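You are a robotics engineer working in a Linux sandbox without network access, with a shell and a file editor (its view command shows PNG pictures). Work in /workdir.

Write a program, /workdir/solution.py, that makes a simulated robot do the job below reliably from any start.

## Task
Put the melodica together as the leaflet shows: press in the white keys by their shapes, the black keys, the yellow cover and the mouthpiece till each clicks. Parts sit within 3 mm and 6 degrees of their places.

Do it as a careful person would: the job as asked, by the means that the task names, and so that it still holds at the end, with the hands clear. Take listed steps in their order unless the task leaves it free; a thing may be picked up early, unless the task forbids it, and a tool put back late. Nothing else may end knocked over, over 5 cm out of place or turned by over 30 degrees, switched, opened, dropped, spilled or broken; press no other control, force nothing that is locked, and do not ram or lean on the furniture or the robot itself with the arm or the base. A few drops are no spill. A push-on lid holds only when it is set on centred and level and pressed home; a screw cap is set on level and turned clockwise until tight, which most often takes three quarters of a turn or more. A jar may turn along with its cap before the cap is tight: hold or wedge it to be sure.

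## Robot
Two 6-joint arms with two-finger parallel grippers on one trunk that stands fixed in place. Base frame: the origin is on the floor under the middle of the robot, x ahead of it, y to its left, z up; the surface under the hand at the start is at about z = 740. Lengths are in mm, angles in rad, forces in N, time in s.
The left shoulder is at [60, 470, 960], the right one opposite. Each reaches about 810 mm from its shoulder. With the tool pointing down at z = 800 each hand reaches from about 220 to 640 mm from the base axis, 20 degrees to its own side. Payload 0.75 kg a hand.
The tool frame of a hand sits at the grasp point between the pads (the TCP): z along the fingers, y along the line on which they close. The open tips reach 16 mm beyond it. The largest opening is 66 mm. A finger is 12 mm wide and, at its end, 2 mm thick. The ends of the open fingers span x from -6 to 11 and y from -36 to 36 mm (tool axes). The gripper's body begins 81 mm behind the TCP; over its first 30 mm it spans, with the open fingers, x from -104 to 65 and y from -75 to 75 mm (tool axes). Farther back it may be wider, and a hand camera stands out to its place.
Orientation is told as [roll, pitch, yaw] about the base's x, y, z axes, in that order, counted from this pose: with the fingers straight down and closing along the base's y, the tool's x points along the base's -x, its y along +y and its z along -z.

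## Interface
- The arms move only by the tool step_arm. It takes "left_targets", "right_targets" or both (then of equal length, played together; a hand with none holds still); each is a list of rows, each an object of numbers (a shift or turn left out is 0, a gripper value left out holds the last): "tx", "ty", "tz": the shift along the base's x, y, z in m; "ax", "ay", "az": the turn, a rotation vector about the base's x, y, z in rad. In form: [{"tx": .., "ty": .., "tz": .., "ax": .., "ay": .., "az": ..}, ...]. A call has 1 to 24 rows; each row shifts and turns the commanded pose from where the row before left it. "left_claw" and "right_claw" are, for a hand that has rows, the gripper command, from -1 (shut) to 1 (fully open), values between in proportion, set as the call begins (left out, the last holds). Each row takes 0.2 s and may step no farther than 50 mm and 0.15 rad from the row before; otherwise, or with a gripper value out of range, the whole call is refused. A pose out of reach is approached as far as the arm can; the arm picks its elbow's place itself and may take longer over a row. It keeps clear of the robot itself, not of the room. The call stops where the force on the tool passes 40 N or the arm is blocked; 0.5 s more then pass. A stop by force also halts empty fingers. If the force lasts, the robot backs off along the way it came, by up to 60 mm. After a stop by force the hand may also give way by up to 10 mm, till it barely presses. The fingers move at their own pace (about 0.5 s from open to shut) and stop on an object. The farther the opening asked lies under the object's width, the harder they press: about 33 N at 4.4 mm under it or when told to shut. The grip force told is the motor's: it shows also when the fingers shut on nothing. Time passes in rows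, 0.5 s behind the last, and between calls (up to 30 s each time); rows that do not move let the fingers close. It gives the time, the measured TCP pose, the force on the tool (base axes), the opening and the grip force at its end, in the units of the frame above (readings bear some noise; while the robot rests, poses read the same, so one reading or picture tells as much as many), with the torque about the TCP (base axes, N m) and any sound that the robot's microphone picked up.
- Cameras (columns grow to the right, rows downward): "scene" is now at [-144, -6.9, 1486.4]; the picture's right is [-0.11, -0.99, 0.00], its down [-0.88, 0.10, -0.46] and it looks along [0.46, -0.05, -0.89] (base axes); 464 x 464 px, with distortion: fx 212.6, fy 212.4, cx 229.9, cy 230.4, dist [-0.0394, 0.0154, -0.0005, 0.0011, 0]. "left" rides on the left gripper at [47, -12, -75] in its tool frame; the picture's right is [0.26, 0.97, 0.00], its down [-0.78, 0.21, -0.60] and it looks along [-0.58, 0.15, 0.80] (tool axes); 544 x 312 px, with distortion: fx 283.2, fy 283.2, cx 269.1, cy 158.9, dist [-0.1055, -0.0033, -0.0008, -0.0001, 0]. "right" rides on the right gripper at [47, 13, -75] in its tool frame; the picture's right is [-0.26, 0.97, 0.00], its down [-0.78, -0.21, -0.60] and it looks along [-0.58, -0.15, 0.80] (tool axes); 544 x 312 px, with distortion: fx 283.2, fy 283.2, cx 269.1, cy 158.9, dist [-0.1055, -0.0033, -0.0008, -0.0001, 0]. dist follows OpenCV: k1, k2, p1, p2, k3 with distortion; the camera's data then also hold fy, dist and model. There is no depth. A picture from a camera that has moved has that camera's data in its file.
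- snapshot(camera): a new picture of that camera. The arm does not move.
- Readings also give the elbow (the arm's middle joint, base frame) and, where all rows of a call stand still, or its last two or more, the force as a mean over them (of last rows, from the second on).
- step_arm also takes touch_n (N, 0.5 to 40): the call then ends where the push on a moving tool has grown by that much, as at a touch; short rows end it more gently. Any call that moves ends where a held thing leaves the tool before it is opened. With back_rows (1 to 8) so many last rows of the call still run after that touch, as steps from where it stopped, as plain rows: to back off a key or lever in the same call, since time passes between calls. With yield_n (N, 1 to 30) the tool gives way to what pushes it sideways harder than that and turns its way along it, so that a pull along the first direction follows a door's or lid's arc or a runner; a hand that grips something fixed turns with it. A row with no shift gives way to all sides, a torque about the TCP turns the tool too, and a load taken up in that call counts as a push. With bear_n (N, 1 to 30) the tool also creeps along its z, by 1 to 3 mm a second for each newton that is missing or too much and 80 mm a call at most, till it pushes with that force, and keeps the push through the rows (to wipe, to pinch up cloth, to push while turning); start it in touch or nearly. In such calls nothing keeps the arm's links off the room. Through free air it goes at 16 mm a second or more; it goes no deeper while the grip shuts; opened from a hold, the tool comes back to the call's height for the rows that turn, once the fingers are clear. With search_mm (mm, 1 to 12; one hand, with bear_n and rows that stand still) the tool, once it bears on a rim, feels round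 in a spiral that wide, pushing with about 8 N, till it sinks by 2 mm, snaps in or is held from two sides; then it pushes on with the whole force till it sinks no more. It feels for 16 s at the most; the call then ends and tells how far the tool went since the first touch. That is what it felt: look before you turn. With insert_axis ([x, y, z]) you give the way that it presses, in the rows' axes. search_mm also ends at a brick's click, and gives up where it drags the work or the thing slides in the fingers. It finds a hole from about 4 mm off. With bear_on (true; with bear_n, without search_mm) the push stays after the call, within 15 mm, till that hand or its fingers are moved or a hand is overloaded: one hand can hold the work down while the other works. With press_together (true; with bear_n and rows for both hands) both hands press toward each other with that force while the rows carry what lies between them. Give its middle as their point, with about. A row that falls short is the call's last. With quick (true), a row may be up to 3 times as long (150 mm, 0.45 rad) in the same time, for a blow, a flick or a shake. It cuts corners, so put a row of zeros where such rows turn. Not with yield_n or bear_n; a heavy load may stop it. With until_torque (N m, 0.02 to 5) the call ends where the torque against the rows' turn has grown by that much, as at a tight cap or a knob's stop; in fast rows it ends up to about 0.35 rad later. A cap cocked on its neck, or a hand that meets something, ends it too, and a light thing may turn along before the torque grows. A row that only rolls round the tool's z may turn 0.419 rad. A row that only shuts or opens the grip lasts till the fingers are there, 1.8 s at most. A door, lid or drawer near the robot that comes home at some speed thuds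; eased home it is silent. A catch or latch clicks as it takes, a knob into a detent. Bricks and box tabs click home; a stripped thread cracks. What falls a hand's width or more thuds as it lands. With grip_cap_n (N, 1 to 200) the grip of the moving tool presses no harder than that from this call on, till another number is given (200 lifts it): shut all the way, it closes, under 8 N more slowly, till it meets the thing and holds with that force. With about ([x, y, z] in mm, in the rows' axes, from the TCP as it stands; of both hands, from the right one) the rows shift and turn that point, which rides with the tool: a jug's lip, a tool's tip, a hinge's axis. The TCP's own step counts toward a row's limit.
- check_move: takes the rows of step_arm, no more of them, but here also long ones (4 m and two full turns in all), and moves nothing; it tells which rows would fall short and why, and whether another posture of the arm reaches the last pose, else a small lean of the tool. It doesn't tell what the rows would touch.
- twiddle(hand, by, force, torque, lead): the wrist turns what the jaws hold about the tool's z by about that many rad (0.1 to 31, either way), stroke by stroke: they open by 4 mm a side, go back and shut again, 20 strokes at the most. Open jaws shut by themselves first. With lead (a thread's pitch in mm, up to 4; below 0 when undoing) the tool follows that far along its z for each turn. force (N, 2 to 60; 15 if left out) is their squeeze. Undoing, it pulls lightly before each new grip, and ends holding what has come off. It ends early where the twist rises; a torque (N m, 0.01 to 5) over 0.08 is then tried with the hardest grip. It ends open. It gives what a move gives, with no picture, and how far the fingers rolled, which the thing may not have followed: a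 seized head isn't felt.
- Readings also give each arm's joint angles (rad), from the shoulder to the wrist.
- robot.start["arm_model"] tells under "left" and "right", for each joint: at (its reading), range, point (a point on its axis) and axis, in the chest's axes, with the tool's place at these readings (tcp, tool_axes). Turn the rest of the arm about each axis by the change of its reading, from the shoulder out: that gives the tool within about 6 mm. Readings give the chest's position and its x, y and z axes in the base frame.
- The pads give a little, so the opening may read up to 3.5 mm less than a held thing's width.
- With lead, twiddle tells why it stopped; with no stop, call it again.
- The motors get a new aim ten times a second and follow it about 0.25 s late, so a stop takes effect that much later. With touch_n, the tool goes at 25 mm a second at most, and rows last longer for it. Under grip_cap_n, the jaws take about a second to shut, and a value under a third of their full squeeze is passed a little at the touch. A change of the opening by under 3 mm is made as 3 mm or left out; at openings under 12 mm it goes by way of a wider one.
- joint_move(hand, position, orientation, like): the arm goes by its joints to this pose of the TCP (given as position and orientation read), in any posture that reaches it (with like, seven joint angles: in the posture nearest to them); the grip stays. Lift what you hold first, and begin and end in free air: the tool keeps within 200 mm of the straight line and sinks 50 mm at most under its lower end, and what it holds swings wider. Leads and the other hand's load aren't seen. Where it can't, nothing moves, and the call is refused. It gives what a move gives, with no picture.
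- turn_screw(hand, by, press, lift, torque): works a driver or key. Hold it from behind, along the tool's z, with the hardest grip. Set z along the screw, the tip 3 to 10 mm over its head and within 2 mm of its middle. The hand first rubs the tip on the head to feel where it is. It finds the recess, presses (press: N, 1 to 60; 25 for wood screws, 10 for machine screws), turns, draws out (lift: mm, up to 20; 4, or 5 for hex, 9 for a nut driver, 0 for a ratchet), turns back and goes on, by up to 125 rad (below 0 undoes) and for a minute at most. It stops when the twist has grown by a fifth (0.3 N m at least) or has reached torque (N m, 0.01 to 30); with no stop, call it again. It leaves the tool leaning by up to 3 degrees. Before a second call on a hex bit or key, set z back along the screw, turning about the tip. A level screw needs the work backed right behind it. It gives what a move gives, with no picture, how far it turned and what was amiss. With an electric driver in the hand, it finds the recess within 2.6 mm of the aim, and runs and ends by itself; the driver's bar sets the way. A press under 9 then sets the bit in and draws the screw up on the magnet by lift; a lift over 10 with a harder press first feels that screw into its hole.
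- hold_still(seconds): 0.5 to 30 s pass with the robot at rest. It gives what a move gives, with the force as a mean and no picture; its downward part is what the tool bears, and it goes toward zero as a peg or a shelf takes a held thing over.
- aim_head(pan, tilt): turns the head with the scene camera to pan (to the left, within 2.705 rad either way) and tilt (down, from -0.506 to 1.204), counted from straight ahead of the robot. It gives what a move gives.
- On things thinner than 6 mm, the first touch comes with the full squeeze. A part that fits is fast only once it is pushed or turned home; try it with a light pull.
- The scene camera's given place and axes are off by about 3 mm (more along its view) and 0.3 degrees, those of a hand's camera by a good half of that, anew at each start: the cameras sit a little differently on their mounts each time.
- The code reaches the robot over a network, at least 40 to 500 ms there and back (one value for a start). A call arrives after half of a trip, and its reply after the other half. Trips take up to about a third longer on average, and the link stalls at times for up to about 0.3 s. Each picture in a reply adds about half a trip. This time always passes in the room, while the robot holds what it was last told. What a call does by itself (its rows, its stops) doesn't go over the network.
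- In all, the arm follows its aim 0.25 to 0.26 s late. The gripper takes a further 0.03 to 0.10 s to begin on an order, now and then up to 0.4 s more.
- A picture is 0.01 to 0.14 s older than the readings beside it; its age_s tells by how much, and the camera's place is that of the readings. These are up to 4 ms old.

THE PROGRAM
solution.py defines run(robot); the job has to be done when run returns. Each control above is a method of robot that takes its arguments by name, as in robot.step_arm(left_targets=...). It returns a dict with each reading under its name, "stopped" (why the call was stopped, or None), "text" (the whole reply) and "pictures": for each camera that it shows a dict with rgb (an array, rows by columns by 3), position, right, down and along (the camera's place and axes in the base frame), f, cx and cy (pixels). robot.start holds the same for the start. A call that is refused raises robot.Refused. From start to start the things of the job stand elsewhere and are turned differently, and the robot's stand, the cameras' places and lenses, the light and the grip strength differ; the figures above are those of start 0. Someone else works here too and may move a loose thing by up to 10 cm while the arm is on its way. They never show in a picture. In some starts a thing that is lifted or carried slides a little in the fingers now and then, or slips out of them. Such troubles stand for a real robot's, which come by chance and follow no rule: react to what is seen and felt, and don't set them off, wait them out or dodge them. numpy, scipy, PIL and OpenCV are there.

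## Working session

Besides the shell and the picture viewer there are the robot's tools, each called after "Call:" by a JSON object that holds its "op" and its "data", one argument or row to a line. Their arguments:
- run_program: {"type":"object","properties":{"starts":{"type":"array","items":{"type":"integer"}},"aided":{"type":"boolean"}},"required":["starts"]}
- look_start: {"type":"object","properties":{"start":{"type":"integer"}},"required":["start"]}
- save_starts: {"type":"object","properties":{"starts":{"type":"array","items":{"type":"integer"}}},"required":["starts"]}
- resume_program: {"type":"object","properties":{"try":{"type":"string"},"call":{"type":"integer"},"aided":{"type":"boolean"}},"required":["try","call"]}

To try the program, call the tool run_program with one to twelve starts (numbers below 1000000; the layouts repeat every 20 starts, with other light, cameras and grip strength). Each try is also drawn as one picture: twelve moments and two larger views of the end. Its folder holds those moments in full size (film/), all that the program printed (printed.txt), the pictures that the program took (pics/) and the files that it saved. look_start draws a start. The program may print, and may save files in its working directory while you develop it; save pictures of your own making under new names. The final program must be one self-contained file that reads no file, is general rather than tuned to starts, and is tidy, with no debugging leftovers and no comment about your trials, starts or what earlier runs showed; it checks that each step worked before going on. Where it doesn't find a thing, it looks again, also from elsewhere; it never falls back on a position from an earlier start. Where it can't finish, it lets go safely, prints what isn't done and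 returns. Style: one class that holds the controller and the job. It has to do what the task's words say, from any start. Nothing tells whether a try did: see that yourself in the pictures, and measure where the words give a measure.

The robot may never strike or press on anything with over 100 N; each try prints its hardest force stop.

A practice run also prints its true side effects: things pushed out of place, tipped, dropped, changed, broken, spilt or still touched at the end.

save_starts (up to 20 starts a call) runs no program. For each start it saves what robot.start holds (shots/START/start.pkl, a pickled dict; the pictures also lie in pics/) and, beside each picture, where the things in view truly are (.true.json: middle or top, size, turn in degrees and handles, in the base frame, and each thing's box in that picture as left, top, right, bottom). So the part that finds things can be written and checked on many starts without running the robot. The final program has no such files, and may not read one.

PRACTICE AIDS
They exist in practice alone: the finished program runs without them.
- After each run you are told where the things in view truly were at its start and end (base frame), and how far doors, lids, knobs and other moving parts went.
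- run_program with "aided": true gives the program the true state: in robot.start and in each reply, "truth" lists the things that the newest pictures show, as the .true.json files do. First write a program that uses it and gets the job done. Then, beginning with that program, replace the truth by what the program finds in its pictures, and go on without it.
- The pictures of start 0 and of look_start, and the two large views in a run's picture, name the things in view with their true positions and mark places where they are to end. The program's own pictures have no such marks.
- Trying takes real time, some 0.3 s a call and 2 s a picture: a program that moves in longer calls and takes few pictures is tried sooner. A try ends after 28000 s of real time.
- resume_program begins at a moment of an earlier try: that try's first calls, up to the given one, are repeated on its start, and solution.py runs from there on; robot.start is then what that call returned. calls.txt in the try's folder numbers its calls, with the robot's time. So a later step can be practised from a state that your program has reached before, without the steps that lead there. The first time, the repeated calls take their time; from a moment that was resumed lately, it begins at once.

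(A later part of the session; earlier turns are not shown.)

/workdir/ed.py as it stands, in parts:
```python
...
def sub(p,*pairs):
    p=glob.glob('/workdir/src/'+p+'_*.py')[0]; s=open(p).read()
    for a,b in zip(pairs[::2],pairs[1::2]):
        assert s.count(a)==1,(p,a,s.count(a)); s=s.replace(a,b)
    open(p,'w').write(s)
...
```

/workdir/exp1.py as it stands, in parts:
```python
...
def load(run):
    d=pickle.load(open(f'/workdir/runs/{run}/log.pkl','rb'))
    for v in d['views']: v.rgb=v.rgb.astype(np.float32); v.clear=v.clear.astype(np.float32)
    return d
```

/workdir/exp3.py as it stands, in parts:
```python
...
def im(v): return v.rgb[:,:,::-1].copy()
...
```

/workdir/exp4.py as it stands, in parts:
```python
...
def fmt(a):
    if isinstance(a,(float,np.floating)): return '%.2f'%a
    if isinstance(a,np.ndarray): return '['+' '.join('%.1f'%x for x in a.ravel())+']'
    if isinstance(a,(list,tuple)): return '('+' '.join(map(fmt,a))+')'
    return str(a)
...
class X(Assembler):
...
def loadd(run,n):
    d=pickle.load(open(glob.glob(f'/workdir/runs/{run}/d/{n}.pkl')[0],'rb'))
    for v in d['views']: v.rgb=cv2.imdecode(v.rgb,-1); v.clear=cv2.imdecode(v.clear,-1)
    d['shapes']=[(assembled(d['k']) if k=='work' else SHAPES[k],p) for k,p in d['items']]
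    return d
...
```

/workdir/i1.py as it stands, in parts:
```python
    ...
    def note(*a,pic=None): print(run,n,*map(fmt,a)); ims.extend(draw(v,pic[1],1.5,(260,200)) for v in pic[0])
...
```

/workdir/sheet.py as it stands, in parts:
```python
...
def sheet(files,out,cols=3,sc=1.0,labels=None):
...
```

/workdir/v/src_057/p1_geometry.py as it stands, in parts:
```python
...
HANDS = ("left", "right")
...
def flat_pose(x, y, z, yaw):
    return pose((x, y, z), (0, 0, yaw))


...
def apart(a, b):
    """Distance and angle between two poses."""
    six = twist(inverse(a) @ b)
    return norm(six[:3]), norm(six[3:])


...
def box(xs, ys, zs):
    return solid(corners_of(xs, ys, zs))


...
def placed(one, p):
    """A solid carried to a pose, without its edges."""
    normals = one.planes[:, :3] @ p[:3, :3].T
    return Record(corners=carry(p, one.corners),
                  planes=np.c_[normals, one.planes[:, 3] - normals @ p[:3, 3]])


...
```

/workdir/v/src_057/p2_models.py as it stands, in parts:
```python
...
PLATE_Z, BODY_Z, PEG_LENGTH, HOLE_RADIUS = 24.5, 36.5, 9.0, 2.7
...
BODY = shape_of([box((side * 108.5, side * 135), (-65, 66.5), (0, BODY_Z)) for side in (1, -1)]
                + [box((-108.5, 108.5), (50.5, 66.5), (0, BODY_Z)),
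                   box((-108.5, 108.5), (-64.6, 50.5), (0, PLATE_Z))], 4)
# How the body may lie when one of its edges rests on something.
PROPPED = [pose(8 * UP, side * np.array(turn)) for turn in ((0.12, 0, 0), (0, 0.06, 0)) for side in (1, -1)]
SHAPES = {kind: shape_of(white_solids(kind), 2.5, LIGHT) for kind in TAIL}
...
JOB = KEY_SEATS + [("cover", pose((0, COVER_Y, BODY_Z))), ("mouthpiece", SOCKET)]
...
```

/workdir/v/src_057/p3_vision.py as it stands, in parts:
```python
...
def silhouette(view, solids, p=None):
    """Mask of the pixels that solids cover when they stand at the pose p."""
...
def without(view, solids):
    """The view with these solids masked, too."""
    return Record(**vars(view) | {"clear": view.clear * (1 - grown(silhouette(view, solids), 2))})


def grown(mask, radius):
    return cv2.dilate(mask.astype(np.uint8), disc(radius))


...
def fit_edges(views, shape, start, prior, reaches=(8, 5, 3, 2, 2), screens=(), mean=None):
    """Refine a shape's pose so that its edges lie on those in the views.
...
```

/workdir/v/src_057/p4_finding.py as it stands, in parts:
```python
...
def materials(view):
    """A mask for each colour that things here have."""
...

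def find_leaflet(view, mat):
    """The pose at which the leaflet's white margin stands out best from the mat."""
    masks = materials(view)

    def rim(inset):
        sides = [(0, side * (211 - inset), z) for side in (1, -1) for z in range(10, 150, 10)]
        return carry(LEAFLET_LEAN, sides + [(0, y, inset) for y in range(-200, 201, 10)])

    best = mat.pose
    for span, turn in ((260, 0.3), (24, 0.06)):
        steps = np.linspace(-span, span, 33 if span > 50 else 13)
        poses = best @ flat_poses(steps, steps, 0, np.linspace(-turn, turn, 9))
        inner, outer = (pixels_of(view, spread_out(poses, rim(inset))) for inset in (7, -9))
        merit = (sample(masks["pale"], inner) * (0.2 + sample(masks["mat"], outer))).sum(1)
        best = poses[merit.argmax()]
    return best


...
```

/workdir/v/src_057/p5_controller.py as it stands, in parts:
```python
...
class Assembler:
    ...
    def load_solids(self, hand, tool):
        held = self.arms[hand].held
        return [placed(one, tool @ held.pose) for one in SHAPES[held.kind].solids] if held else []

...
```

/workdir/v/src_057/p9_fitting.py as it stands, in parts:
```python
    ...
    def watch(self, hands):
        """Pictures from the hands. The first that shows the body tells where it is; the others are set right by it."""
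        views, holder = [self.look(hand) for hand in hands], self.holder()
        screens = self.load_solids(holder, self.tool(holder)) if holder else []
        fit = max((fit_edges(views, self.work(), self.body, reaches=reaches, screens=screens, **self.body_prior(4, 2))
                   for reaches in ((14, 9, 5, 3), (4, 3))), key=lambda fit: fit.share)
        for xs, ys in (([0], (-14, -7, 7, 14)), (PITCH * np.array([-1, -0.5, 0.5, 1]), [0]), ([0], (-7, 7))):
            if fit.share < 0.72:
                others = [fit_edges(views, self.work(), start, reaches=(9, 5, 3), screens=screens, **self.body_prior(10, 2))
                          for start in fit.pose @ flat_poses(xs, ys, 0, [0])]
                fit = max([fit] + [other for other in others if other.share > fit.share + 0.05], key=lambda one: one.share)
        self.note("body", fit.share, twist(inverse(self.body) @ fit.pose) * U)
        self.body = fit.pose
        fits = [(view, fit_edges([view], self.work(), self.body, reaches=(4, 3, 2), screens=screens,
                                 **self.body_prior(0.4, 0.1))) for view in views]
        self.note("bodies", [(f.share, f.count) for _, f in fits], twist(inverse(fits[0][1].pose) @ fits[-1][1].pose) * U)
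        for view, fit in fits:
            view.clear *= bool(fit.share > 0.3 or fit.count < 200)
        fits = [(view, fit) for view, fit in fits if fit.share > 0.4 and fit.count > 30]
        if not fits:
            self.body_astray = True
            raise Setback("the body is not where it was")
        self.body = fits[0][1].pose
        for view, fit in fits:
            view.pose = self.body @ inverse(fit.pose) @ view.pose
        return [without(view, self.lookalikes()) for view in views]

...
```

View /workdir/v/a.png

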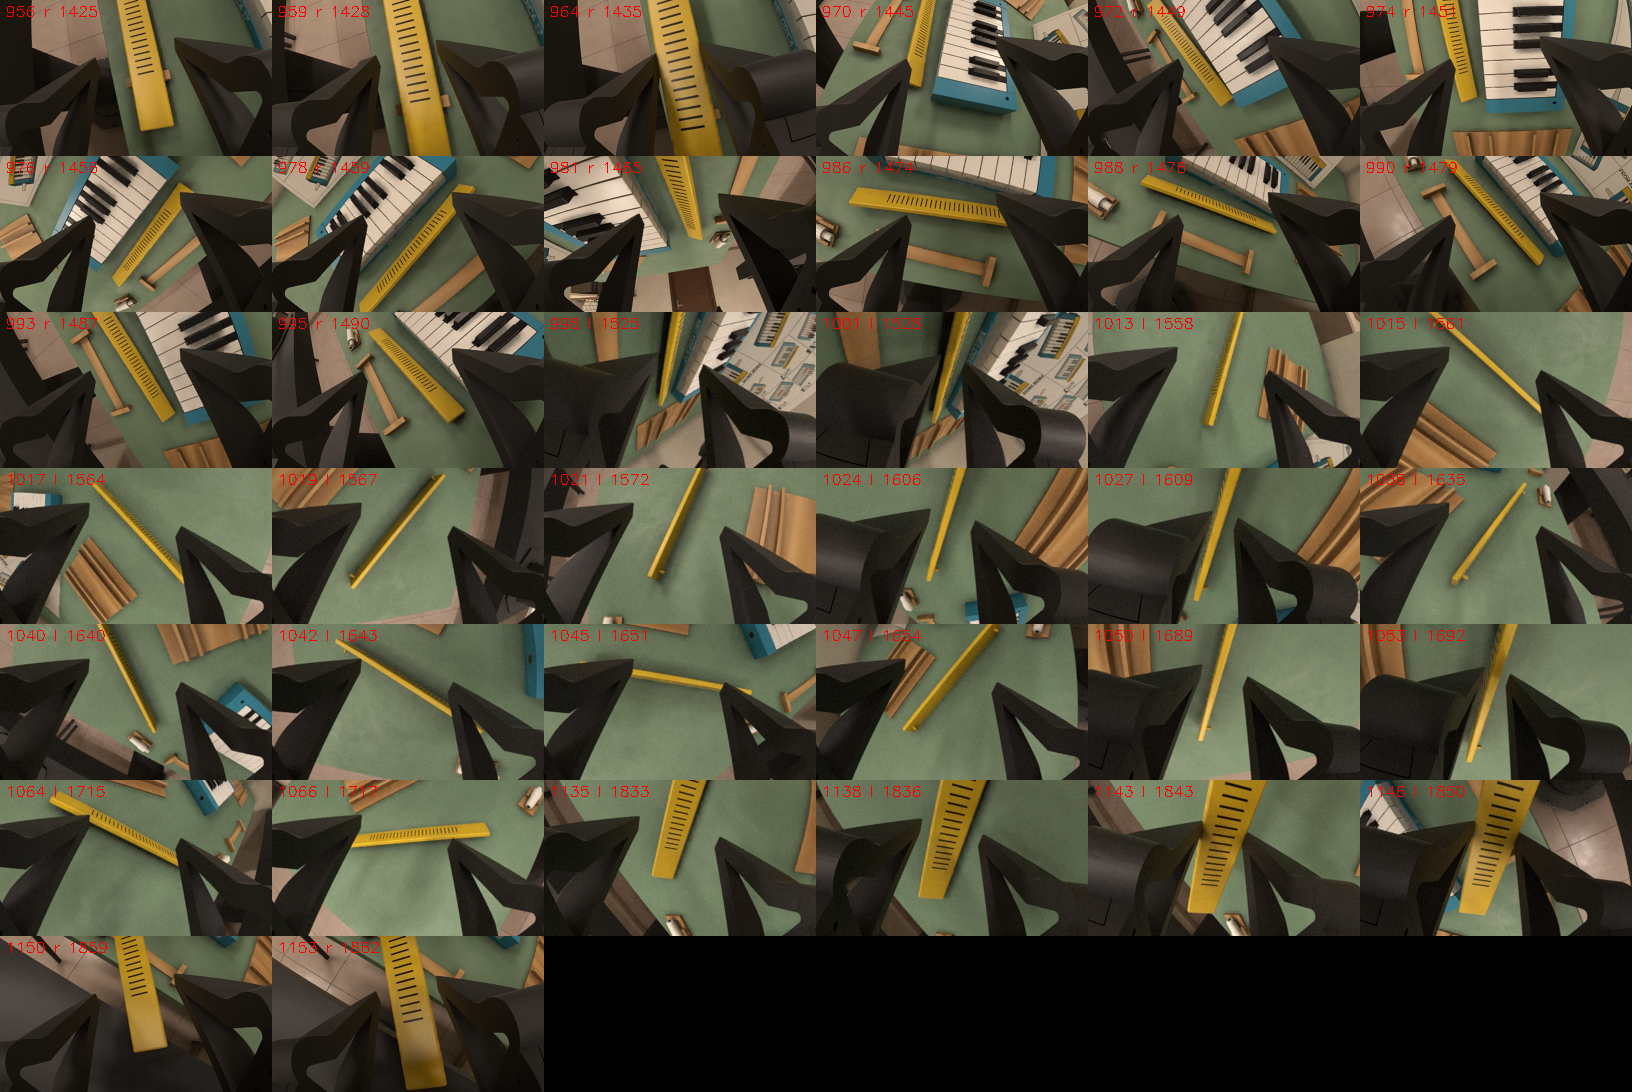

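```bash
cd /workdir && cat src/p4g_grasps.py; wc mock.py; head -40 mock.py
```

```text
# ---------------------------------------------------------------- grasps

# Where fingers can hold a part: the axis that they close along, and the block between them.
BLOCKS = {kind: [(0, ((-10.15, 10.15), (-56, -11.1), (0, 12))), (0, (TAIL[kind], (-11.1, 56), (0, 12))),
                 (2, ((-10.15, 10.15), (-33, -11.1), (0, 12))), (2, ((-10.15, 10.15), (-56, -39), (0, 12))),
                 (2, (TAIL[kind], (-11.1, 56), (0, 12)))] for kind in TAIL}
BLOCKS.update(black=[(0, ((-4.5, 4.5), (-31, 15.4), (0, 20.6))), (0, ((-4.5, 4.5), (14, 32.7), (0, 11.8))),
                     (2, ((-4.5, 4.5), (-19, 15.4), (0, 20.6)))],
              cover=[(1, ((-50, 50), (-16, 16), (0, 8)))],
              mouthpiece=[(1, ((-16, 2), (-10, 10), (-5, 5))), (1, ((-46, -18), (-8, 8), (-5, 5)))])
PAD = np.array([(x, 0, z) for z in np.arange(-8.9, 0.5) for x in np.linspace(-5.5, 5.5, 7)])
STAND_OFF, WITHDRAWAL = pose((0, 0, -60)), 45.0
HANDOVER_COST, EASY = 4.0, 14.0


def some(holds, index):
    """One or several of a record's holds."""
    return Record(**{name: values[index] for name, values in vars(holds).items()})


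def each(holds):
    return [some(holds, i) for i in range(len(holds.cost))]


def together(groups):
    return Record(**{name: np.concatenate([vars(holds)[name] for holds in groups]) for name in vars(groups[0])})


def charged(holds, cost, **fields):
    """The holds that remain possible with this cost added."""
    return some(Record(**vars(holds) | fields | {"cost": holds.cost + cost}), np.isfinite(cost))


def varied(holds, count):
    """So many cheap holds that differ from each other."""
    marks = spread_out(holds.pose, [TIP, (15, 0, -25)]).reshape(-1, 6)
    likeness, chosen = np.zeros(len(marks)), []
    for _ in range(min(count, len(marks))):
        chosen.append((holds.cost + likeness).argmin())
        likeness += 6 * np.exp(-((marks - marks[chosen[-1]]) ** 2).sum(1) / 15 ** 2)
        likeness[chosen[-1]] = np.inf
    return some(holds, chosen)


def block_grasps(axis, limits, lengthwise):
    """Tool poses that have the fingertips on a block's two faces, and the share of the pad in touch."""
    low, high = np.array(limits, float).T
    stations = [np.linspace(a + 2, b - 2, 7 if b - a > 11 else 4) for a, b in limits]
    stations[lengthwise] = np.linspace(low[lengthwise] + 7, high[lengthwise] - 7,
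                                       min(round((high - low)[lengthwise] / 8) - 1, 7))
    stations[axis] = [(low[axis] + high[axis]) / 2]
    down = FINGERS_DOWN if axis == 1 else np.roll(np.eye(3), axis - 1, 0)
    turns = rotations(axis, np.arange(0, 360, 15) * DEG)[:, None] @ down @ rotations(2, [0, np.pi])
    tips = np.array([pose(tip, turn) for tip in corners_of(*stations) for turn in turns.reshape(-1, 3, 3)])
    pads = spread_out(tips, PAD)
    return tips @ pose(-TIP), ((pads >= low) & (pads <= high)).all(-1).mean(1)


@functools.lru_cache(None)
def grasps_of(kind):
    """The ways to hold a part: tool poses in its frame, with the width held and a cost for a poor hold."""
    groups = []
    for axis, limits in BLOCKS[kind]:
        tools, touch = block_grasps(axis, limits, LENGTHWISE[kind])
        width = np.ptp(limits[axis])
        sound = (touch > 0.29) & ((tools[:, 2, 2] < -0.7) | (kind != "mouthpiece"))
        tools, touch = tools[sound], touch[sound]
        path = corners_of((-1.3, 3.5, 8.2), np.array([1, -1]) * (width / 2 + 3), np.arange(-50, 15, 3))
        points = np.vstack([path, hand_points("left", round(width + 5), True)[0], *hand_points("left", round(width + 12), True)])
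        lever = norm(spread_out(tools, [TIP])[:, 0] - CENTRES[kind], axis=1)
        free = room(tools, points, SHAPES[kind].solids, 2) > 1.7
        for peg in PEGS.get(kind, ()):
            free &= room(inverse(tools), ring((*peg, -PEG_LENGTH), 2, 2), finger_solids(round(width)), 3) > 2
        holds = some(Record(pose=tools, width=np.full(len(tools), width),
                            cost=14 * np.maximum(0.8 - touch, 0) ** 2 + (lever / (20 if kind == "cover" else 60)) ** 2), free)
        groups += [Record(**vars(holds) | {"pose": turn @ holds.pose})
                   for turn in SYMMETRY[kind][:None if kind == "mouthpiece" else 1]]
    return together(groups)


def squared(error):
    """What is left of an error of the tool's pose once the fingers have closed and squared the part between them."""
    return pose(TIP) @ untwist(twist(pose(-TIP) @ error @ pose(TIP)) * [1, 0, 1, 0, 1, 0]) @ pose(-TIP)


def pinches(kind, tips):
    """Holds of any skew, from poses of the fingertips in a part's frame: each is centred on what lies between them.

    Between two parallel faces, a skewed hold only turns the part; elsewhere it may squeeze it out.
    """
    points = skin(SHAPES[kind].solids, 1.7)
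    x, y, depth = np.moveaxis(spread_out(inverse(tips), points).astype(np.float32) * np.float32([1, 1, -1]), -1, 0)
    extents, contacts = np.zeros((3, 2, len(tips))), np.zeros((2, len(tips), 3))
    for (i, spare), (j, side) in itertools.product(enumerate((-2, 0, 2.5)), enumerate((1, -1))):
        height = np.where((depth > -spare) & (np.abs(x) < 4.7 + 0.25 * depth + spare), side * y - 0.1 * depth, -99)
        extents[i, j] = height.max(1)
        if not spare:
            touching = height > extents[i, j, :, None] - 0.5
            contacts[j] = touching @ points / touching.sum(1)[:, None]
    width, wedge, span = extents[1].sum(0), (extents[1] - extents[0]).max(0), contacts[0] - contacts[1]
    skew = norm(np.cross(span, tips[:, :3, 1]), axis=1) / np.maximum(width, 1)
    parallel = np.zeros(len(tips), bool)
    for axis, limits in BLOCKS[kind]:
        low, high = np.array(limits).T + np.outer((1, -1), np.where(np.arange(3) == LENGTHWISE[kind], 3, -0.5))
        parallel |= ((contacts > low) & (contacts < high)).all((0, 2)) & (np.abs(span[:, axis]) > np.ptp(limits[axis]) - 0.6)
    tools = shifted(tips, tips[:, :3, 1] * (extents[2, 0] - extents[2, 1])[:, None] / 2) @ pose(-TIP)
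    opening = 3 * np.round(extents[2].sum(0) / 3) + 9
    on_peg = sum((norm((contacts - (*peg, -5)) / (4.5, 4.5, 8), axis=-1) < 1).any(0) for peg in PEGS.get(kind, ()))
    cost = np.where(parallel, 1.5 * wedge ** 2 + 5 * skew ** 2, 1 + 4 * wedge ** 2 + 15 * skew ** 2 + 10 * on_peg)
    holds = Record(pose=tools, width=width, opening=opening, cost=cost + (norm(tips[:, :3, 3] - CENTRES[kind], axis=1) / 40) ** 2)
    return some(holds, (width > 8) & (opening <= FULL_OPENING) & (wedge < 2.2 + 0.6 * parallel) & (skew < 0.75))


def barrier(margin, scale):
    """A cost that rises as a margin is used up, and is infinite beyond it."""
    return np.where(margin > 0, 8 * np.exp(-np.maximum(margin, 0) / scale), np.inf)


def strain(q):
    """The cost of postures with a stretched elbow or with joints near their limits."""
    return barrier(np.minimum(q - JOINT_LOW, JOINT_HIGH - q) - 0.03, [0.1, 0.1, 0.17, 0.1, 0.1, 0.08]).sum(-1)


def crowding(hand, tools, openings, solids, cost, spare=0.0):
    """The costs, raised by how near a gripper at each of the tool poses comes to the solids."""
    cost, openings = cost.copy(), np.round(np.broadcast_to(openings, len(cost)))
    for opening in np.unique(openings):
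        tips, rest = hand_points(hand, opening, True)
        rough = hand_points(hand, opening, False)[1]
        for points, least, scale in ((rough, 4 + 2 * spare, 1e-3), (tips, spare, 1), (rest, 4 + 2 * spare, 3)):
            index = np.flatnonzero(np.isfinite(cost) & (openings == opening))
            cost[index] += barrier(room(tools[index], points, solids, least + 4 * scale + 0.1) - least, scale)
    return cost
  36  122 2268 mock.py
from exp4 import *
class Mock:
    Refused=ZeroDivisionError; start=None
    def __init__(s,a): s.a=a; s.r=dict(left_width=66.,right_width=66.,time_s=0,text='',stopped=None); s.pics=0; s.cmd={h:a.arms[h].command for h in HANDS}; s.width=0
    def step_arm(s,**kw):
        s.r['text']=''; n=0
        for h in HANDS:
            for r in kw.get(h+'_targets',[]):
                s.cmd[h]=pose(s.cmd[h][:3,3]+1e3*np.array([r['tx'],r['ty'],r['tz']]),pose(turn=(r['ax'],r['ay'],r['az']))[:3,:3]@s.cmd[h][:3,:3])
            n=max(n,len(kw.get(h+'_targets',[])))
            s.r[h+'_position']=s.cmd[h][:3,3]; s.r[h+'_orientation']=Rotation.from_matrix(s.cmd[h][:3,:3]@FINGERS_DOWN).as_euler('xyz')
            if h+'_claw' in kw: s.r[h+'_width']=max((kw[h+'_claw']+1)*33,s.width)
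        s.r['time_s']+=n*.2+.7
        return dict(s.r)
    def snapshot(s,camera):
        s.pics+=1; c=s.cmd[camera]@s.a.arms[camera].told_mount
        return dict(pictures={camera:dict(rgb=np.zeros((312,544,3),np.uint8),position=c[:3,3],right=c[:3,0],down=c[:3,1],along=c[:3,2])})
dev.fit_edges=lambda views,shape,start,*a,**k: Record(pose=start,share=.9,count=100)
dev.fit_part=lambda views,kind,start,*a,**k: Record(pose=start,share=.9,count=100,lead=9)
class M(X):
    def note(s,*a,**k): X.note(s,*a)
    def mark(s): pass
    def command_for(s,h,q,way): return forward(h,q)[0]
    def learn_drive(s,*a): pass
    def take(s,h,part,hold,*a):
        s.robot.r.width=hold.width-1.2; X.take(s,h,part,hold,*a); s.robot.r.width=0
    def push(s,ways,forces,far=0):
        X.push(s,ways,forces[:1]); s.clicks+=len(forces)>2 and s.dice.random()<.7
    def look_about(s,p): s.note('look about',p)
    def take_stock(s): s.note('stock')
if __name__=='__main__':
  for k in sys.argv[1:]:
    s,d=loadscan(k); s.__class__=M; os.makedirs(f'/workdir/v/mock{k}',exist_ok=True); os.chdir(f'/workdir/v/mock{k}'); os.system('rm -f *.txt')
    for h in HANDS: s.arms[h].command=forward(h,s.arms[h].q)[0]
    s.robot=Spy(Mock(s)); s.reading=s.robot.step_arm(); t=time.process_time(); s.go_on(tries=3)
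    print(k,'cpu %.0f t %.0f calls %d pics %d'%(time.process_time()-t,s.reading['time_s'],s.robot.n,s.robot.r.pics),open('setbacks.txt').read().split('\n') if os.path.exists('setbacks.txt') else '')
```

View /workdir/runs/057_start700/film.png

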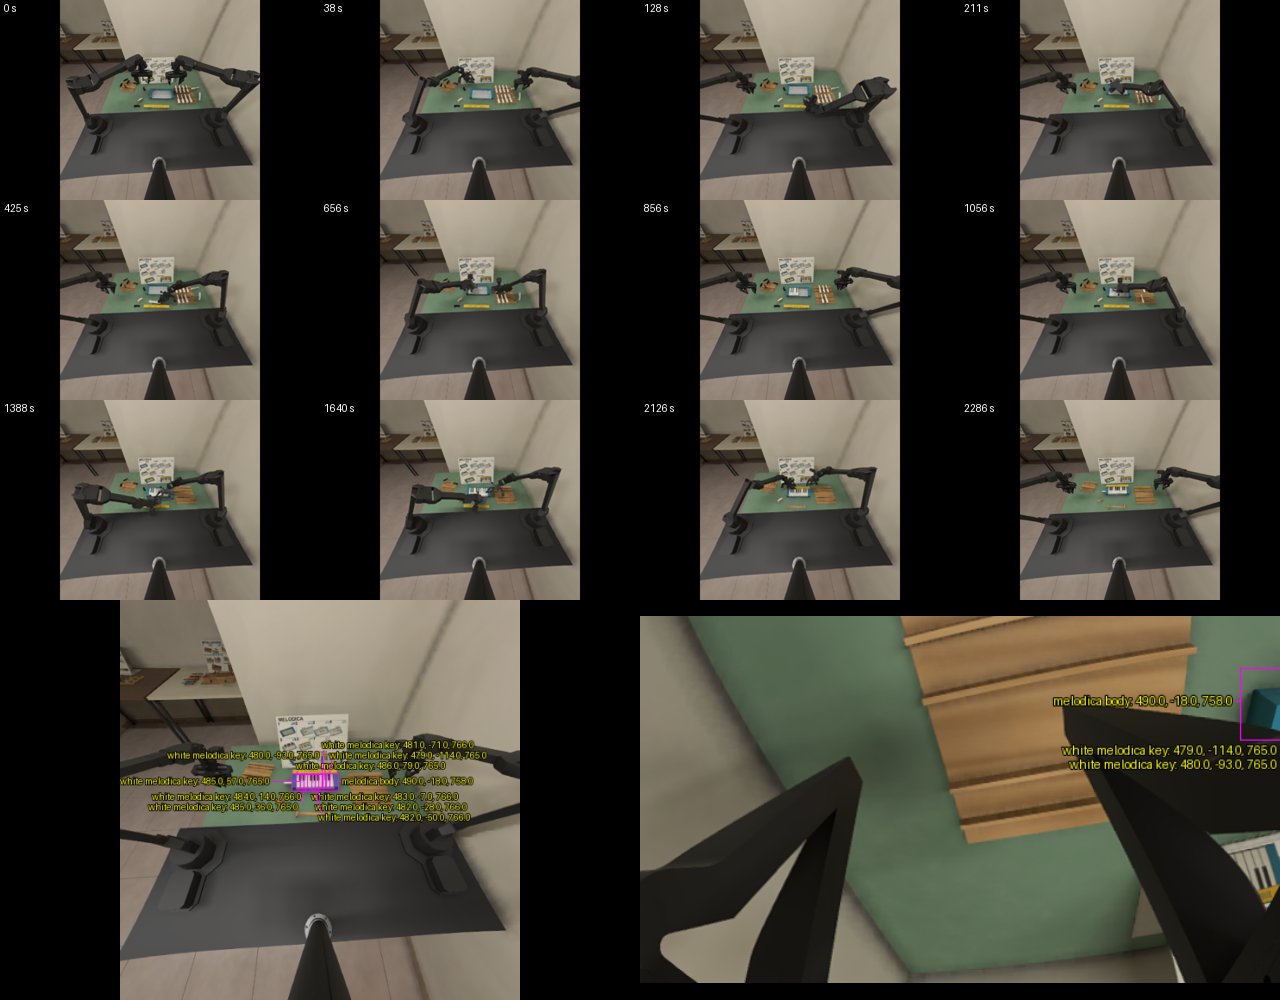

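```bash
cd /workdir && cat > g4.py <<'E'
import glob,numpy as np,re,collections
S=collections.defaultdict(list); low=[]
for f in sorted(glob.glob('runs/04[79]*/trace.txt')+glob.glob('runs/05[25]*/trace.txt')):
    k=0
    for l in open(f):
        w=l.split()
        if w[2]=='MARK': k=int(w[3])
        if w[2]=='body':
            S[k].append(float(w[3])); v=list(map(float,re.search(r'\[(.*?)\]',l)[1].split()))
            if float(w[3])<0.6 or np.hypot(*v[:2])>12: low.append((f[5:17],k,l.strip()))
        if w[2]=='again' : low.append((f[5:17],k,l.strip())) if np.hypot(*list(map(float,re.search(r'\[(.*?)\]',l)[1].split()))[:2])>12 or float(w[3])<0.7 else 0
for k in sorted(S): print(k,len(S[k]),np.percentile(S[k],(0,1,5,50,95)).round(2))
for l in low[:60]: print(*l)
E
python g4.py; grep -n "def assembled" -A16 src/p2_models.py; grep -n "def silhouette" -A16 src/p3_vision.py; grep -n "def view_of" -A12 src/p3_vision.py; cat full.py
```

```text
0 349 [0.74 0.74 0.78 0.91 0.95]
1 255 [0.73 0.75 0.78 0.86 0.9 ]
2 252 [0.7  0.75 0.76 0.83 0.88]
3 335 [0.72 0.74 0.77 0.84 0.88]
4 250 [0.7  0.71 0.74 0.8  0.85]
5 269 [0.72 0.74 0.76 0.81 0.85]
6 242 [0.49 0.72 0.76 0.81 0.84]
7 299 [0.7  0.74 0.75 0.81 0.86]
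8 244 [0.7  0.72 0.75 0.8  0.85]
9 295 [0.7  0.74 0.75 0.81 0.85]
10 296 [0.66 0.7  0.75 0.8  0.86]
11 308 [0.7  0.73 0.75 0.8  0.85]
12 313 [0.7  0.74 0.75 0.8  0.84]
13 298 [0.72 0.73 0.76 0.8  0.85]
14 303 [0.65 0.69 0.75 0.81 0.85]
15 309 [0.67 0.72 0.74 0.81 0.88]
16 306 [0.61 0.62 0.69 0.81 0.88]
17 310 [0.49 0.54 0.58 0.8  0.88]
18 252 [0.48 0.5  0.58 0.75 0.81]
047_start312 17 #901 t1460 body 0.54 [-0.1 0.6 -0.1 0.1 0.0 -0.1]
047_start312 17 #914 t1481 body 0.55 [-0.5 0.7 0.3 -0.0 0.1 0.3]
047_start313 17 #986 t1234 body 0.57 [2.3 -0.8 -0.7 0.0 0.0 -0.0]
047_start315 17 #1074 t1803 body 0.58 [0.1 -0.4 0.0 0.0 -0.0 0.1]
047_start315 17 #1087 t1829 body 0.59 [-0.2 0.2 0.3 0.0 -0.0 -0.1]
047_start316 18 #1262 t1836 body 0.58 [-0.1 -0.5 -0.5 0.1 -0.0 0.1]
047_start316 18 #1269 t1846 body 0.50 [-2.3 0.6 -0.5 -0.0 0.0 0.0]
047_start316 18 #1273 t1852 body 0.50 [-2.7 0.0 -0.4 0.0 -0.0 -0.5]
047_start317 17 #969 t1283 body 0.54 [2.0 -5.2 0.1 0.0 -0.0 -0.7]
047_start319 17 #1034 t1332 body 0.57 [-0.1 1.7 0.2 -0.0 -0.0 -0.3]
049_start403 17 #948 t1594 body 0.54 [-0.2 0.7 0.1 -0.1 -0.0 -0.2]
049_start404 17 #1085 t1728 body 0.58 [-0.1 -0.0 -0.2 0.0 0.0 -0.1]
049_start406 6 #374 t534 body 0.49 [-4.6 2.4 0.4 0.0 -0.1 -0.5]
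049_start407 17 #1947 t3409 body 0.49 [-0.1 -0.7 0.1 0.0 -0.1 -0.1]
049_start409 17 #1014 t1558 body 0.56 [-0.1 -2.4 -0.3 0.0 -0.0 -0.4]
049_start409 17 #1025 t1576 body 0.57 [0.8 -0.6 0.6 -0.0 -0.0 0.2]
049_start410 17 #1024 t1360 body 0.57 [0.2 -0.1 -0.2 0.0 0.0 0.1]
049_start416 18 #1273 t2054 body 0.57 [-0.5 0.2 0.4 -0.0 -0.0 0.1]
049_start416 18 #1277 t2062 body 0.55 [-1.9 -1.2 0.2 -0.0 -0.0 0.1]
052_start500 17 #1040 t1419 body 0.58 [-0.2 -0.6 -0.1 0.0 -0.0 0.1]
052_start505 18 #1441 t1980 body 0.59 [-0.6 -0.6 -0.2 -0.0 0.1 -0.0]
052_start505 18 #1445 t1986 body 0.58 [-5.5 0.2 -0.2 -0.0 0.0 -0.6]
052_start505 18 #1453 t1998 body 0.58 [1.0 0.2 -0.1 0.0 -0.0 -0.0]
052_start506 17 #1056 t1575 body 0.59 [-0.0 -0.2 0.1 0.1 -0.0 0.0]
052_start507 17 #1150 t1549 body 0.59 [-0.1 -0.4 -0.0 0.0 0.0 -0.2]
052_start513 17 #1094 t1416 body 0.58 [0.4 0.3 -0.2 0.0 -0.0 -0.2]
052_start517 18 #1151 t1538 body 0.80 [-13.8 3.8 0.1 0.1 -0.0 -0.2]
052_start518 18 #1185 t1623 body 0.48 [-0.5 0.1 -0.1 0.0 0.0 0.1]
052_start518 18 #1189 t1630 body 0.49 [-3.7 -0.4 0.1 0.0 0.0 -0.1]
055_start602 17 #1006 t1393 body 0.56 [-0.3 -0.0 0.1 -0.0 0.0 -0.1]
055_start602 17 #1018 t1410 body 0.56 [0.1 0.2 0.4 0.0 -0.0 0.4]
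055_start604 18 #1100 t1831 body 0.57 [-1.3 -0.3 0.0 0.0 -0.0 -0.2]
055_start604 18 #1104 t1838 body 0.59 [-2.7 -0.2 0.1 0.0 -0.0 -0.2]
055_start608 17 #1198 t1780 body 0.56 [0.7 -0.6 -0.0 -0.1 -0.1 0.2]
055_start608 17 #1208 t1799 body 0.54 [0.0 -1.5 -0.2 0.1 -0.0 0.3]
055_start610 0 #234 t484 again 0.89 [7.8 -17.6 0.1 -0.0 -0.0 4.8] [7.0 -0.8 -0.1 -0.0 -0.0 -0.4]
055_start610 17 #1187 t2167 body 0.57 [2.2 -0.3 0.2 -0.0 -0.1 0.2]
055_start610 17 #1199 t2194 body 0.58 [-1.7 -3.1 -1.4 0.1 0.0 0.3]
055_start613 17 #1030 t1730 body 0.59 [13.5 -6.7 -0.3 0.0 -0.0 0.0]
055_start618 18 #1075 t1649 body 0.53 [-0.3 -1.2 -0.3 0.1 -0.0 0.4]
055_start618 18 #1084 t1661 body 0.53 [-0.7 0.6 0.3 -0.0 0.2 -0.3]
055_start618 18 #1088 t1666 body 0.50 [-0.0 -0.2 0.1 0.0 0.0 0.0]
055_start618 18 #1098 t1677 body 0.52 [0.1 -0.3 0.0 0.0 0.0 0.0]
055_start618 18 #1102 t1684 body 0.50 [-5.5 -1.7 0.1 0.0 0.0 -0.4]
055_start618 18 #1111 t1699 body 0.53 [0.4 -0.3 0.1 0.0 -0.0 -0.1]
170:def assembled(count):
171-    """The body with the first so many parts in it, as one shape."""
172-    whole = joined([(BODY, np.eye(4)), (RIMS, np.eye(4))] + [(SHAPES[kind], seat) for kind, seat in JOB[:count]])
173-    whole.solids = [one for one in whole.solids if np.ptp(one.corners, axis=0).max() > PEG_LENGTH + 1]
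174-    return whole
175-
176-
177-def misfit(kind, p):
178-    """From a part's pose in its seat's frame: how far out each peg is, the most that one is out and beside,
179-    and whether the part is so far off or tipped that no push would take it home."""
180-    marks = np.array([(14, 0, 0), (-10, 0, 0)] if kind == "mouthpiece" else [(*peg, -4) for peg in PEGS[kind]])
181-    gaps = carry(p, marks) - marks
182-    outs = -gaps @ INWARD[kind]
183-    beside = norm(gaps + np.outer(outs, INWARD[kind]), axis=1).max()
184-    tipped = kind in PEGS and abs(p[2, 1 - LENGTHWISE[kind]]) > 8 * DEG
185-    return Record(outs=outs, out=outs.max(), beside=beside, missed=beside > 2.5 or tipped)
63:def silhouette(view, solids, p=None):
64-    """Mask of the pixels that solids cover when they stand at the pose p."""
65-    relative = inverse(view.pose) if p is None else inverse(view.pose) @ p
66-    mask = np.zeros(view.rgb.shape[:2], np.uint8)
67-    share = np.linspace(0, 1, 6)[:-1, None, None]
68-    for one in solids:
69-        corners = carry(relative, one.corners)
70-        front, back = corners[corners[:, 2] >= 4], corners[corners[:, 2] < 4]
71-        if not len(front):
72-            continue
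73-        cut = (front[:, None, 2:] - 4) / (front[:, None, 2:] - back[None, :, 2:])
74-        front = np.vstack([front, (front[:, None] + cut * (back[None] - front[:, None])).reshape(-1, 3)])
75-        hull = cv2.convexHull((front[:, :2] / front[:, 2:]).astype(np.float32))[:, 0]
76-        rim = (hull + share * (np.roll(hull, -1, 0) - hull)).transpose(1, 0, 2).reshape(-1, 2)
77-        rim = project(view.lens, 10 * np.c_[rim, np.ones(len(rim))])
78-        cv2.fillPoly(mask, [np.round(np.clip(rim, -3e4, 3e4) * 16).astype(np.int32)], 1, shift=4)
79-    return mask
55:def view_of(picture, gain, lens, p, screens):
56-    """A colour-balanced picture with its camera, and a mask of the pixels that no screen covers."""
57-    view = Record(rgb=np.clip(picture["rgb"] * gain + 0.5, 0, 255).astype(np.uint8), lens=lens, pose=p)
58-    view.clear = np.zeros(view.rgb.shape[:2], np.uint8)
59-    view.clear[2:-2, 2:-2] = 255 - 255 * grown(silhouette(view, screens), 3)[2:-2, 2:-2]
60-    return view
61-
62-
63-def silhouette(view, solids, p=None):
64-    """Mask of the pixels that solids cover when they stand at the pose p."""
65-    relative = inverse(view.pose) if p is None else inverse(view.pose) @ p
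66-    mask = np.zeros(view.rgb.shape[:2], np.uint8)
67-    share = np.linspace(0, 1, 6)[:-1, None, None]
import sys; sys.path.insert(0,'/workdir')
from exp4 import *
def run(robot):
    X(Spy(robot)).assemble()
```

```bash
cd /workdir && cat > g5.py <<'E'
import os
os.environ['OMP_NUM_THREADS']=os.environ['OPENBLAS_NUM_THREADS']='1'
from exp4 import *
import sys,re
from multiprocessing import Pool
jobs=[]
for pre in ('052','055'):
  for r in sorted(glob.glob(f'runs/{pre}*')):
    mark=None; first=False
    for l in open(r+'/trace.txt'):
        w=l.split(); n=int(w[0][1:])
        if w[2]=='MARK': mark=n; first=True; k=int(w[3])
        if w[2]=='off' and first: jobs.append((r[5:],mark,n,k)); first=False
rng=np.random.default_rng(1); MODE=sys.argv[1]; N=int(sys.argv[2])
jobs=[jobs[i] for i in rng.permutation(len(jobs))[:N]]
def job(a):
    run,mark,n,k=a; cv2.setNumThreads(1); rng=np.random.default_rng(n)
    s=X.__new__(X); vars(s).update(pickle.load(open(f'runs/{run}/st/{mark}.pkl','rb'))); notes=[]; s.note=lambda *a,**k:notes.append(fmt(a[:2]))
    d=loadd(run,n); V=d['views'][-2:]; s.look=lambda h:[v for v in V if v.hand==h][0]; s.tool=lambda h:d['tools'][h]
    for h in HANDS: s.arms[h].held=d['held'][h]
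    a=rng.uniform(-np.pi,np.pi) if MODE=='any' else rng.normal(0,.15)+np.pi*rng.integers(2); r=rng.uniform(25,100)*(MODE!='none')
    off=flat_pose(r*np.cos(a),r*np.sin(a),0,rng.normal(0,.04)*(MODE!='none')); s.body=d['body']@off
    t=time.process_time()
    try: s.watch([v.hand for v in V]); res='ok' if apart(s.body,d['body'])[0]<4 else 'WRONG'
    except Setback: res='astray'
    return res,run,n,k,fmt(off[:2,3]),notes,time.process_time()-t
with Pool(2) as P: R=P.map(job,jobs,1)
print(collections.Counter(r[0] for r in R),'cpu',np.mean([r[-1] for r in R]).round(2),np.max([r[-1] for r in R]).round(2))
for r in [r for r in R if r[0]==('astray' if MODE=='none' else 'WRONG')][:12]: print(*r[:-1])
pickle.dump(R,open(f'v/g5_{MODE}.pkl','wb'))
E
time python g5.py any 100; python g5.py along 60
```

```text
Counter({'astray': 51, 'WRONG': 35, 'ok': 14}) cpu 0.67 1.62
WRONG 052_start500 876 15 [38.1 -13.1] ['(body 0.48)', '(bodies ((0.30 385) (0.58 723)))']
WRONG 055_start603 621 11 [61.9 7.8] ['(body 0.63)', '(bodies ((0.60 527) (0.66 914)))']
WRONG 055_start611 696 13 [39.6 12.6] ['(body 0.64)', '(bodies ((0.64 619) (0.67 711)))']
WRONG 055_start608 409 7 [19.1 -47.9] ['(body 0.44)', '(bodies ((0.55 432) (0.38 878)))']
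WRONG 055_start613 958 16 [68.7 43.5] ['(body 0.27)', '(bodies ((0.20 710) (0.43 277)))']
WRONG 052_start501 622 10 [-11.5 -26.8] ['(body 0.59)', '(bodies ((0.63 575) (0.57 1039)))']
WRONG 055_start602 887 15 [-14.3 43.4] ['(body 0.64)', '(bodies ((0.64 587) (0.65 730)))']
WRONG 055_start610 700 9 [1.9 -44.2] ['(body 0.49)', '(bodies ((0.54 629) (0.46 751)))']
WRONG 055_start602 831 14 [31.3 30.5] ['(body 0.55)', '(bodies ((0.57 719) (0.57 885)))']
WRONG 055_start616 781 13 [40.3 -11.9] ['(body 0.52)', '(bodies ((0.48 727) (0.56 1134)))']
WRONG 052_start505 1050 13 [47.3 -0.1] ['(body 0.60)', '(bodies ((0.58 781) (0.66 410)))']
WRONG 055_start608 625 11 [57.1 -35.2] ['(body 0.47)', '(bodies ((0.47 541) (0.47 496)))']
Counter({'WRONG': 48, 'ok': 10, 'astray': 2}) cpu 0.68 1.36
WRONG 052_start500 876 15 [-57.0 -11.0] ['(body 0.73)', '(bodies ((0.72 84) (0.74 454)))']
WRONG 055_start604 648 12 [84.8 5.2] ['(body 0.62)', '(bodies ((0.70 393) (0.61 1017)))']
WRONG 055_start603 621 11 [-96.7 -4.8] ['(body 0.53)', '(bodies ((0.43 978) (0.62 1079)))']
WRONG 055_start611 696 13 [50.6 -4.5] ['(body 0.59)', '(bodies ((0.62 624) (0.60 699)))']
WRONG 052_start517 270 2 [-61.3 1.7] ['(body 0.37)', '(bodies ((0.53 249) (0.28 433)))']
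WRONG 055_start608 448 8 [57.5 5.0] ['(body 0.43)', '(bodies ((0.34 534) (0.48 1236)))']
WRONG 052_start513 904 14 [60.8 -9.3] ['(body 0.49)', '(bodies ((0.52 601) (0.47 780)))']
WRONG 052_start514 493 8 [-75.1 -15.6] ['(body 0.65)', '(bodies ((0.70 308) (0.68 439)))']
WRONG 052_start512 388 6 [83.3 14.0] ['(body 0.51)', '(bodies ((0.49 487) (0.52 806)))']
WRONG 052_start500 380 6 [-74.0 -10.9] ['(body 0.47)', '(bodies ((0.52 252) (0.46 606)))']
WRONG 055_start613 958 16 [59.1 22.1] ['(body 0.49)', '(bodies ((0.33 373) (0.63 448)))']
WRONG 052_start501 622 10 [42.8 -3.4] ['(body 0.62)', '(bodies ((0.54 457) (0.67 726)))']
real	0m35.265s
user	1m8.280s
sys	0m0.565s
```

```bash
cd /workdir && grep -n "^def grown" -A4 src/p3_vision.py; grep -n "^def without" -A5 src/p3_vision.py; grep -n "^def disc" -A3 src/p3_vision.py; cat > e_.py <<'E'
from ed import *
sub('p2','''# How the body may lie when''','''# The body's teal parts: three walls, and the face under the front edge of its pale plate.
FRAME = BODY.solids[:3] + [box((-108.5, 108.5), (-65, -64), (0, PLATE_Z))]
PLATE = box((-108.5, 108.5), (-65, 50.5), (PLATE_Z - 3, PLATE_Z))
# How the body may lie when''')
sub('p4','''def find_leaflet(view, mat):''','''def frame_mismatch(views, body, count):
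    """How far the views' colours belie a pose of the body with so many parts in it, from 0 to 1."""
    others = [PLATE] + [placed(one, seat) for kind, seat in JOB[:count + 1] for one in SHAPES[kind].solids[:2]]
    right = wrong = 0
    for view in views:
        masks, frame = materials(view), silhouette(view, FRAME, body)
        teal = masks["teal"] * silhouette(view, [box((-260, 260), (-190, 190), (0, BODY_Z))], body)
        plain = 1 - grown((1 - frame) | silhouette(view, others, body), 3)
        right += np.count_nonzero(teal * frame)
        wrong += np.count_nonzero(teal * (1 - grown(frame, 3)) | plain * (masks["mat"] | masks["pale"]))
    return wrong / (right + wrong + 500)


def find_leaflet(view, mat):''')
sub('p9','''        self.body = fit.pose
        fits = [(view, fit_edges([view]''','''        self.note("frame", frame_mismatch([without(view, screens + self.leaflet_solids) for view in views], fit.pose, len(self.seated)))
        self.body = fit.pose
        fits = [(view, fit_edges([view]''')
E
PYTHONPATH=. python e_.py; cat > g6.py <<'E'
import pickle,numpy as np
for m in ('none','any','along'):
    R=pickle.load(open(f'v/g5_{m}.pkl','rb'))
    for res in ('ok','WRONG','astray'):
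        F=sorted((float(n[7:-1]),r[1],r[2],r[3]) for r in R if r[0]==res for n in r[5] if n.startswith('(frame'))
        if F: print(m,res,len(F),np.percentile([f[0] for f in F],(0,5,25,50,75,95,100)).round(2),F[-4:] if res=='ok' else F[:4])
E
for m in "none 450" "any 150" "along 100"; do python g5.py $m | head -1; done; python g6.py
```

```text
87:def grown(mask, radius):
88-    return cv2.dilate(mask.astype(np.uint8), disc(radius))
89-
90-
91-def disc(radius):
82:def without(view, solids):
83-    """The view with these solids masked, too."""
84-    return Record(**vars(view) | {"clear": view.clear * (1 - grown(silhouette(view, solids), 2))})
85-
86-
87-def grown(mask, radius):
91:def disc(radius):
92-    return cv2.getStructuringElement(cv2.MORPH_ELLIPSE, (2 * radius + 1, 2 * radius + 1))
93-
94-
Counter({'ok': 429}) cpu 0.2 1.49
Counter({'astray': 81, 'WRONG': 52, 'ok': 17}) cpu 0.7 1.63
Counter({'WRONG': 79, 'ok': 14, 'astray': 7}) cpu 0.7 1.41
none ok 429 [0.   0.   0.   0.   0.01 0.08 0.22] [(0.16, '055_start619', 989, 18), (0.19, '055_start613', 958, 16), (0.19, '055_start619', 286, 3), (0.22, '055_start602', 1034, 18)]
any ok 17 [0.   0.   0.   0.   0.01 0.06 0.1 ] [(0.02, '052_start501', 284, 3), (0.03, '055_start611', 471, 9), (0.05, '052_start514', 587, 10), (0.1, '055_start613', 1078, 18)]
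any WRONG 52 [0.02 0.23 0.48 0.64 0.77 0.9  0.93] [(0.02, '052_start512', 891, 17), (0.03, '052_start500', 876, 15), (0.1, '052_start511', 1324, 18), (0.33, '055_start602', 831, 14)]
any astray 81 [0.34 0.52 0.67 0.81 0.91 0.97 0.99] [(0.34, '055_start616', 182, 1), (0.36, '055_start608', 1135, 16), (0.45, '055_start603', 282, 2), (0.51, '055_start615', 415, 4)]
along ok 14 [0.   0.   0.   0.   0.   0.1  0.22] [(0.0, '055_start609', 624, 9), (0.01, '055_start608', 409, 7), (0.03, '055_start602', 152, 0), (0.22, '055_start602', 1034, 18)]
along WRONG 79 [0.16 0.34 0.52 0.74 0.81 0.91 0.96] [(0.16, '055_start619', 798, 15), (0.19, '055_start608', 1135, 16), (0.32, '052_start517', 797, 14), (0.34, '052_start518', 1097, 17)]
along astray 7 [0.63 0.64 0.71 0.78 0.82 0.9  0.93] [(0.63, '055_start603', 1092, 18), (0.68, '052_start500', 187, 1), (0.74, '055_start603', 282, 2), (0.78, '052_start512', 280, 3)]
```

```bash
cd /workdir && cat > g7.py <<'E'
from exp4 import *
ims=[];lab=[]
for run,n in (('055_start619',989),('055_start613',958),('055_start619',286),('055_start602',1034)):
    d=loadd(run,n); body,count=d['body'],d['k']
    mark=max(m for m in [int(os.path.basename(p)[:-4]) for p in glob.glob(f'runs/{run}/st/*.pkl')] if m<=n)
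    s=X.__new__(X); vars(s).update(pickle.load(open(f'runs/{run}/st/{mark}.pkl','rb')))
    h=[h for h in HANDS if d['held'][h]][0]; s.arms[h].held=d['held'][h]
    others = [PLATE] + [placed(one, seat) for kind, seat in JOB[:count + 1] for one in SHAPES[kind].solids[:2]]
    for view in d['views'][-2:]:
        view=without(view,s.load_solids(h,d['tools'][h])+s.leaflet_solids)
        masks, frame = materials(view), silhouette(view, FRAME, body)
        teal = masks["teal"] * silhouette(view, [box((-260, 260), (-190, 190), (0, BODY_Z))], body)
        plain = 1 - grown((1 - frame) | silhouette(view, others, body), 3)
        I=im(view); I[teal * (1 - grown(frame, 3))>0]=(0,0,255); I[plain * (masks["mat"] | masks["pale"])>0]=(255,0,255); ims.append(I); lab.append(f'{run} {n}')
sheet(ims,'v/a.png',4,0.8,lab)
for m in ('any','along'):
    for r in pickle.load(open(f'v/g5_{m}.pkl','rb')):
        if r[0]=='WRONG' and float(r[5][1][7:-1])<0.35: print(r[:-1])
E
python g7.py
```

```text
('WRONG', '052_start500', 876, 15, '[38.1 -13.1]', ['(body 0.48)', '(frame 0.03)', '(bodies ((0.30 385) (0.58 723)))'])
('WRONG', '055_start602', 831, 14, '[31.3 30.5]', ['(body 0.55)', '(frame 0.33)', '(bodies ((0.57 719) (0.57 885)))'])
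('WRONG', '052_start511', 1324, 18, '[-6.3 -36.5]', ['(body 0.51)', '(frame 0.10)', '(bodies ((0.46 531) (0.61 523)))'])
('WRONG', '052_start512', 891, 17, '[-24.3 32.2]', ['(body 0.63)', '(frame 0.02)', '(bodies ((0.67 304) (0.64 752)))'])
('WRONG', '055_start611', 136, 0, '[-33.7 -0.2]', ['(body 0.58)', '(frame 0.34)', '(bodies ((0.55 121) (0.60 421)))'])
('WRONG', '055_start608', 1135, 16, '[57.8 -9.4]', ['(body 0.43)', '(frame 0.19)', '(bodies ((0.28 293) (0.50 602)))'])
('WRONG', '052_start518', 1097, 17, '[-43.3 2.4]', ['(body 0.56)', '(frame 0.34)', '(bodies ((0.69 325) (0.50 783)))'])
('WRONG', '055_start619', 798, 15, '[41.7 7.8]', ['(body 0.49)', '(frame 0.16)', '(bodies ((0.40 449) (0.57 641)))'])
('WRONG', '052_start517', 797, 14, '[84.4 -15.1]', ['(body 0.50)', '(frame 0.32)', '(bodies ((0.53 683) (0.49 1012)))'])
```

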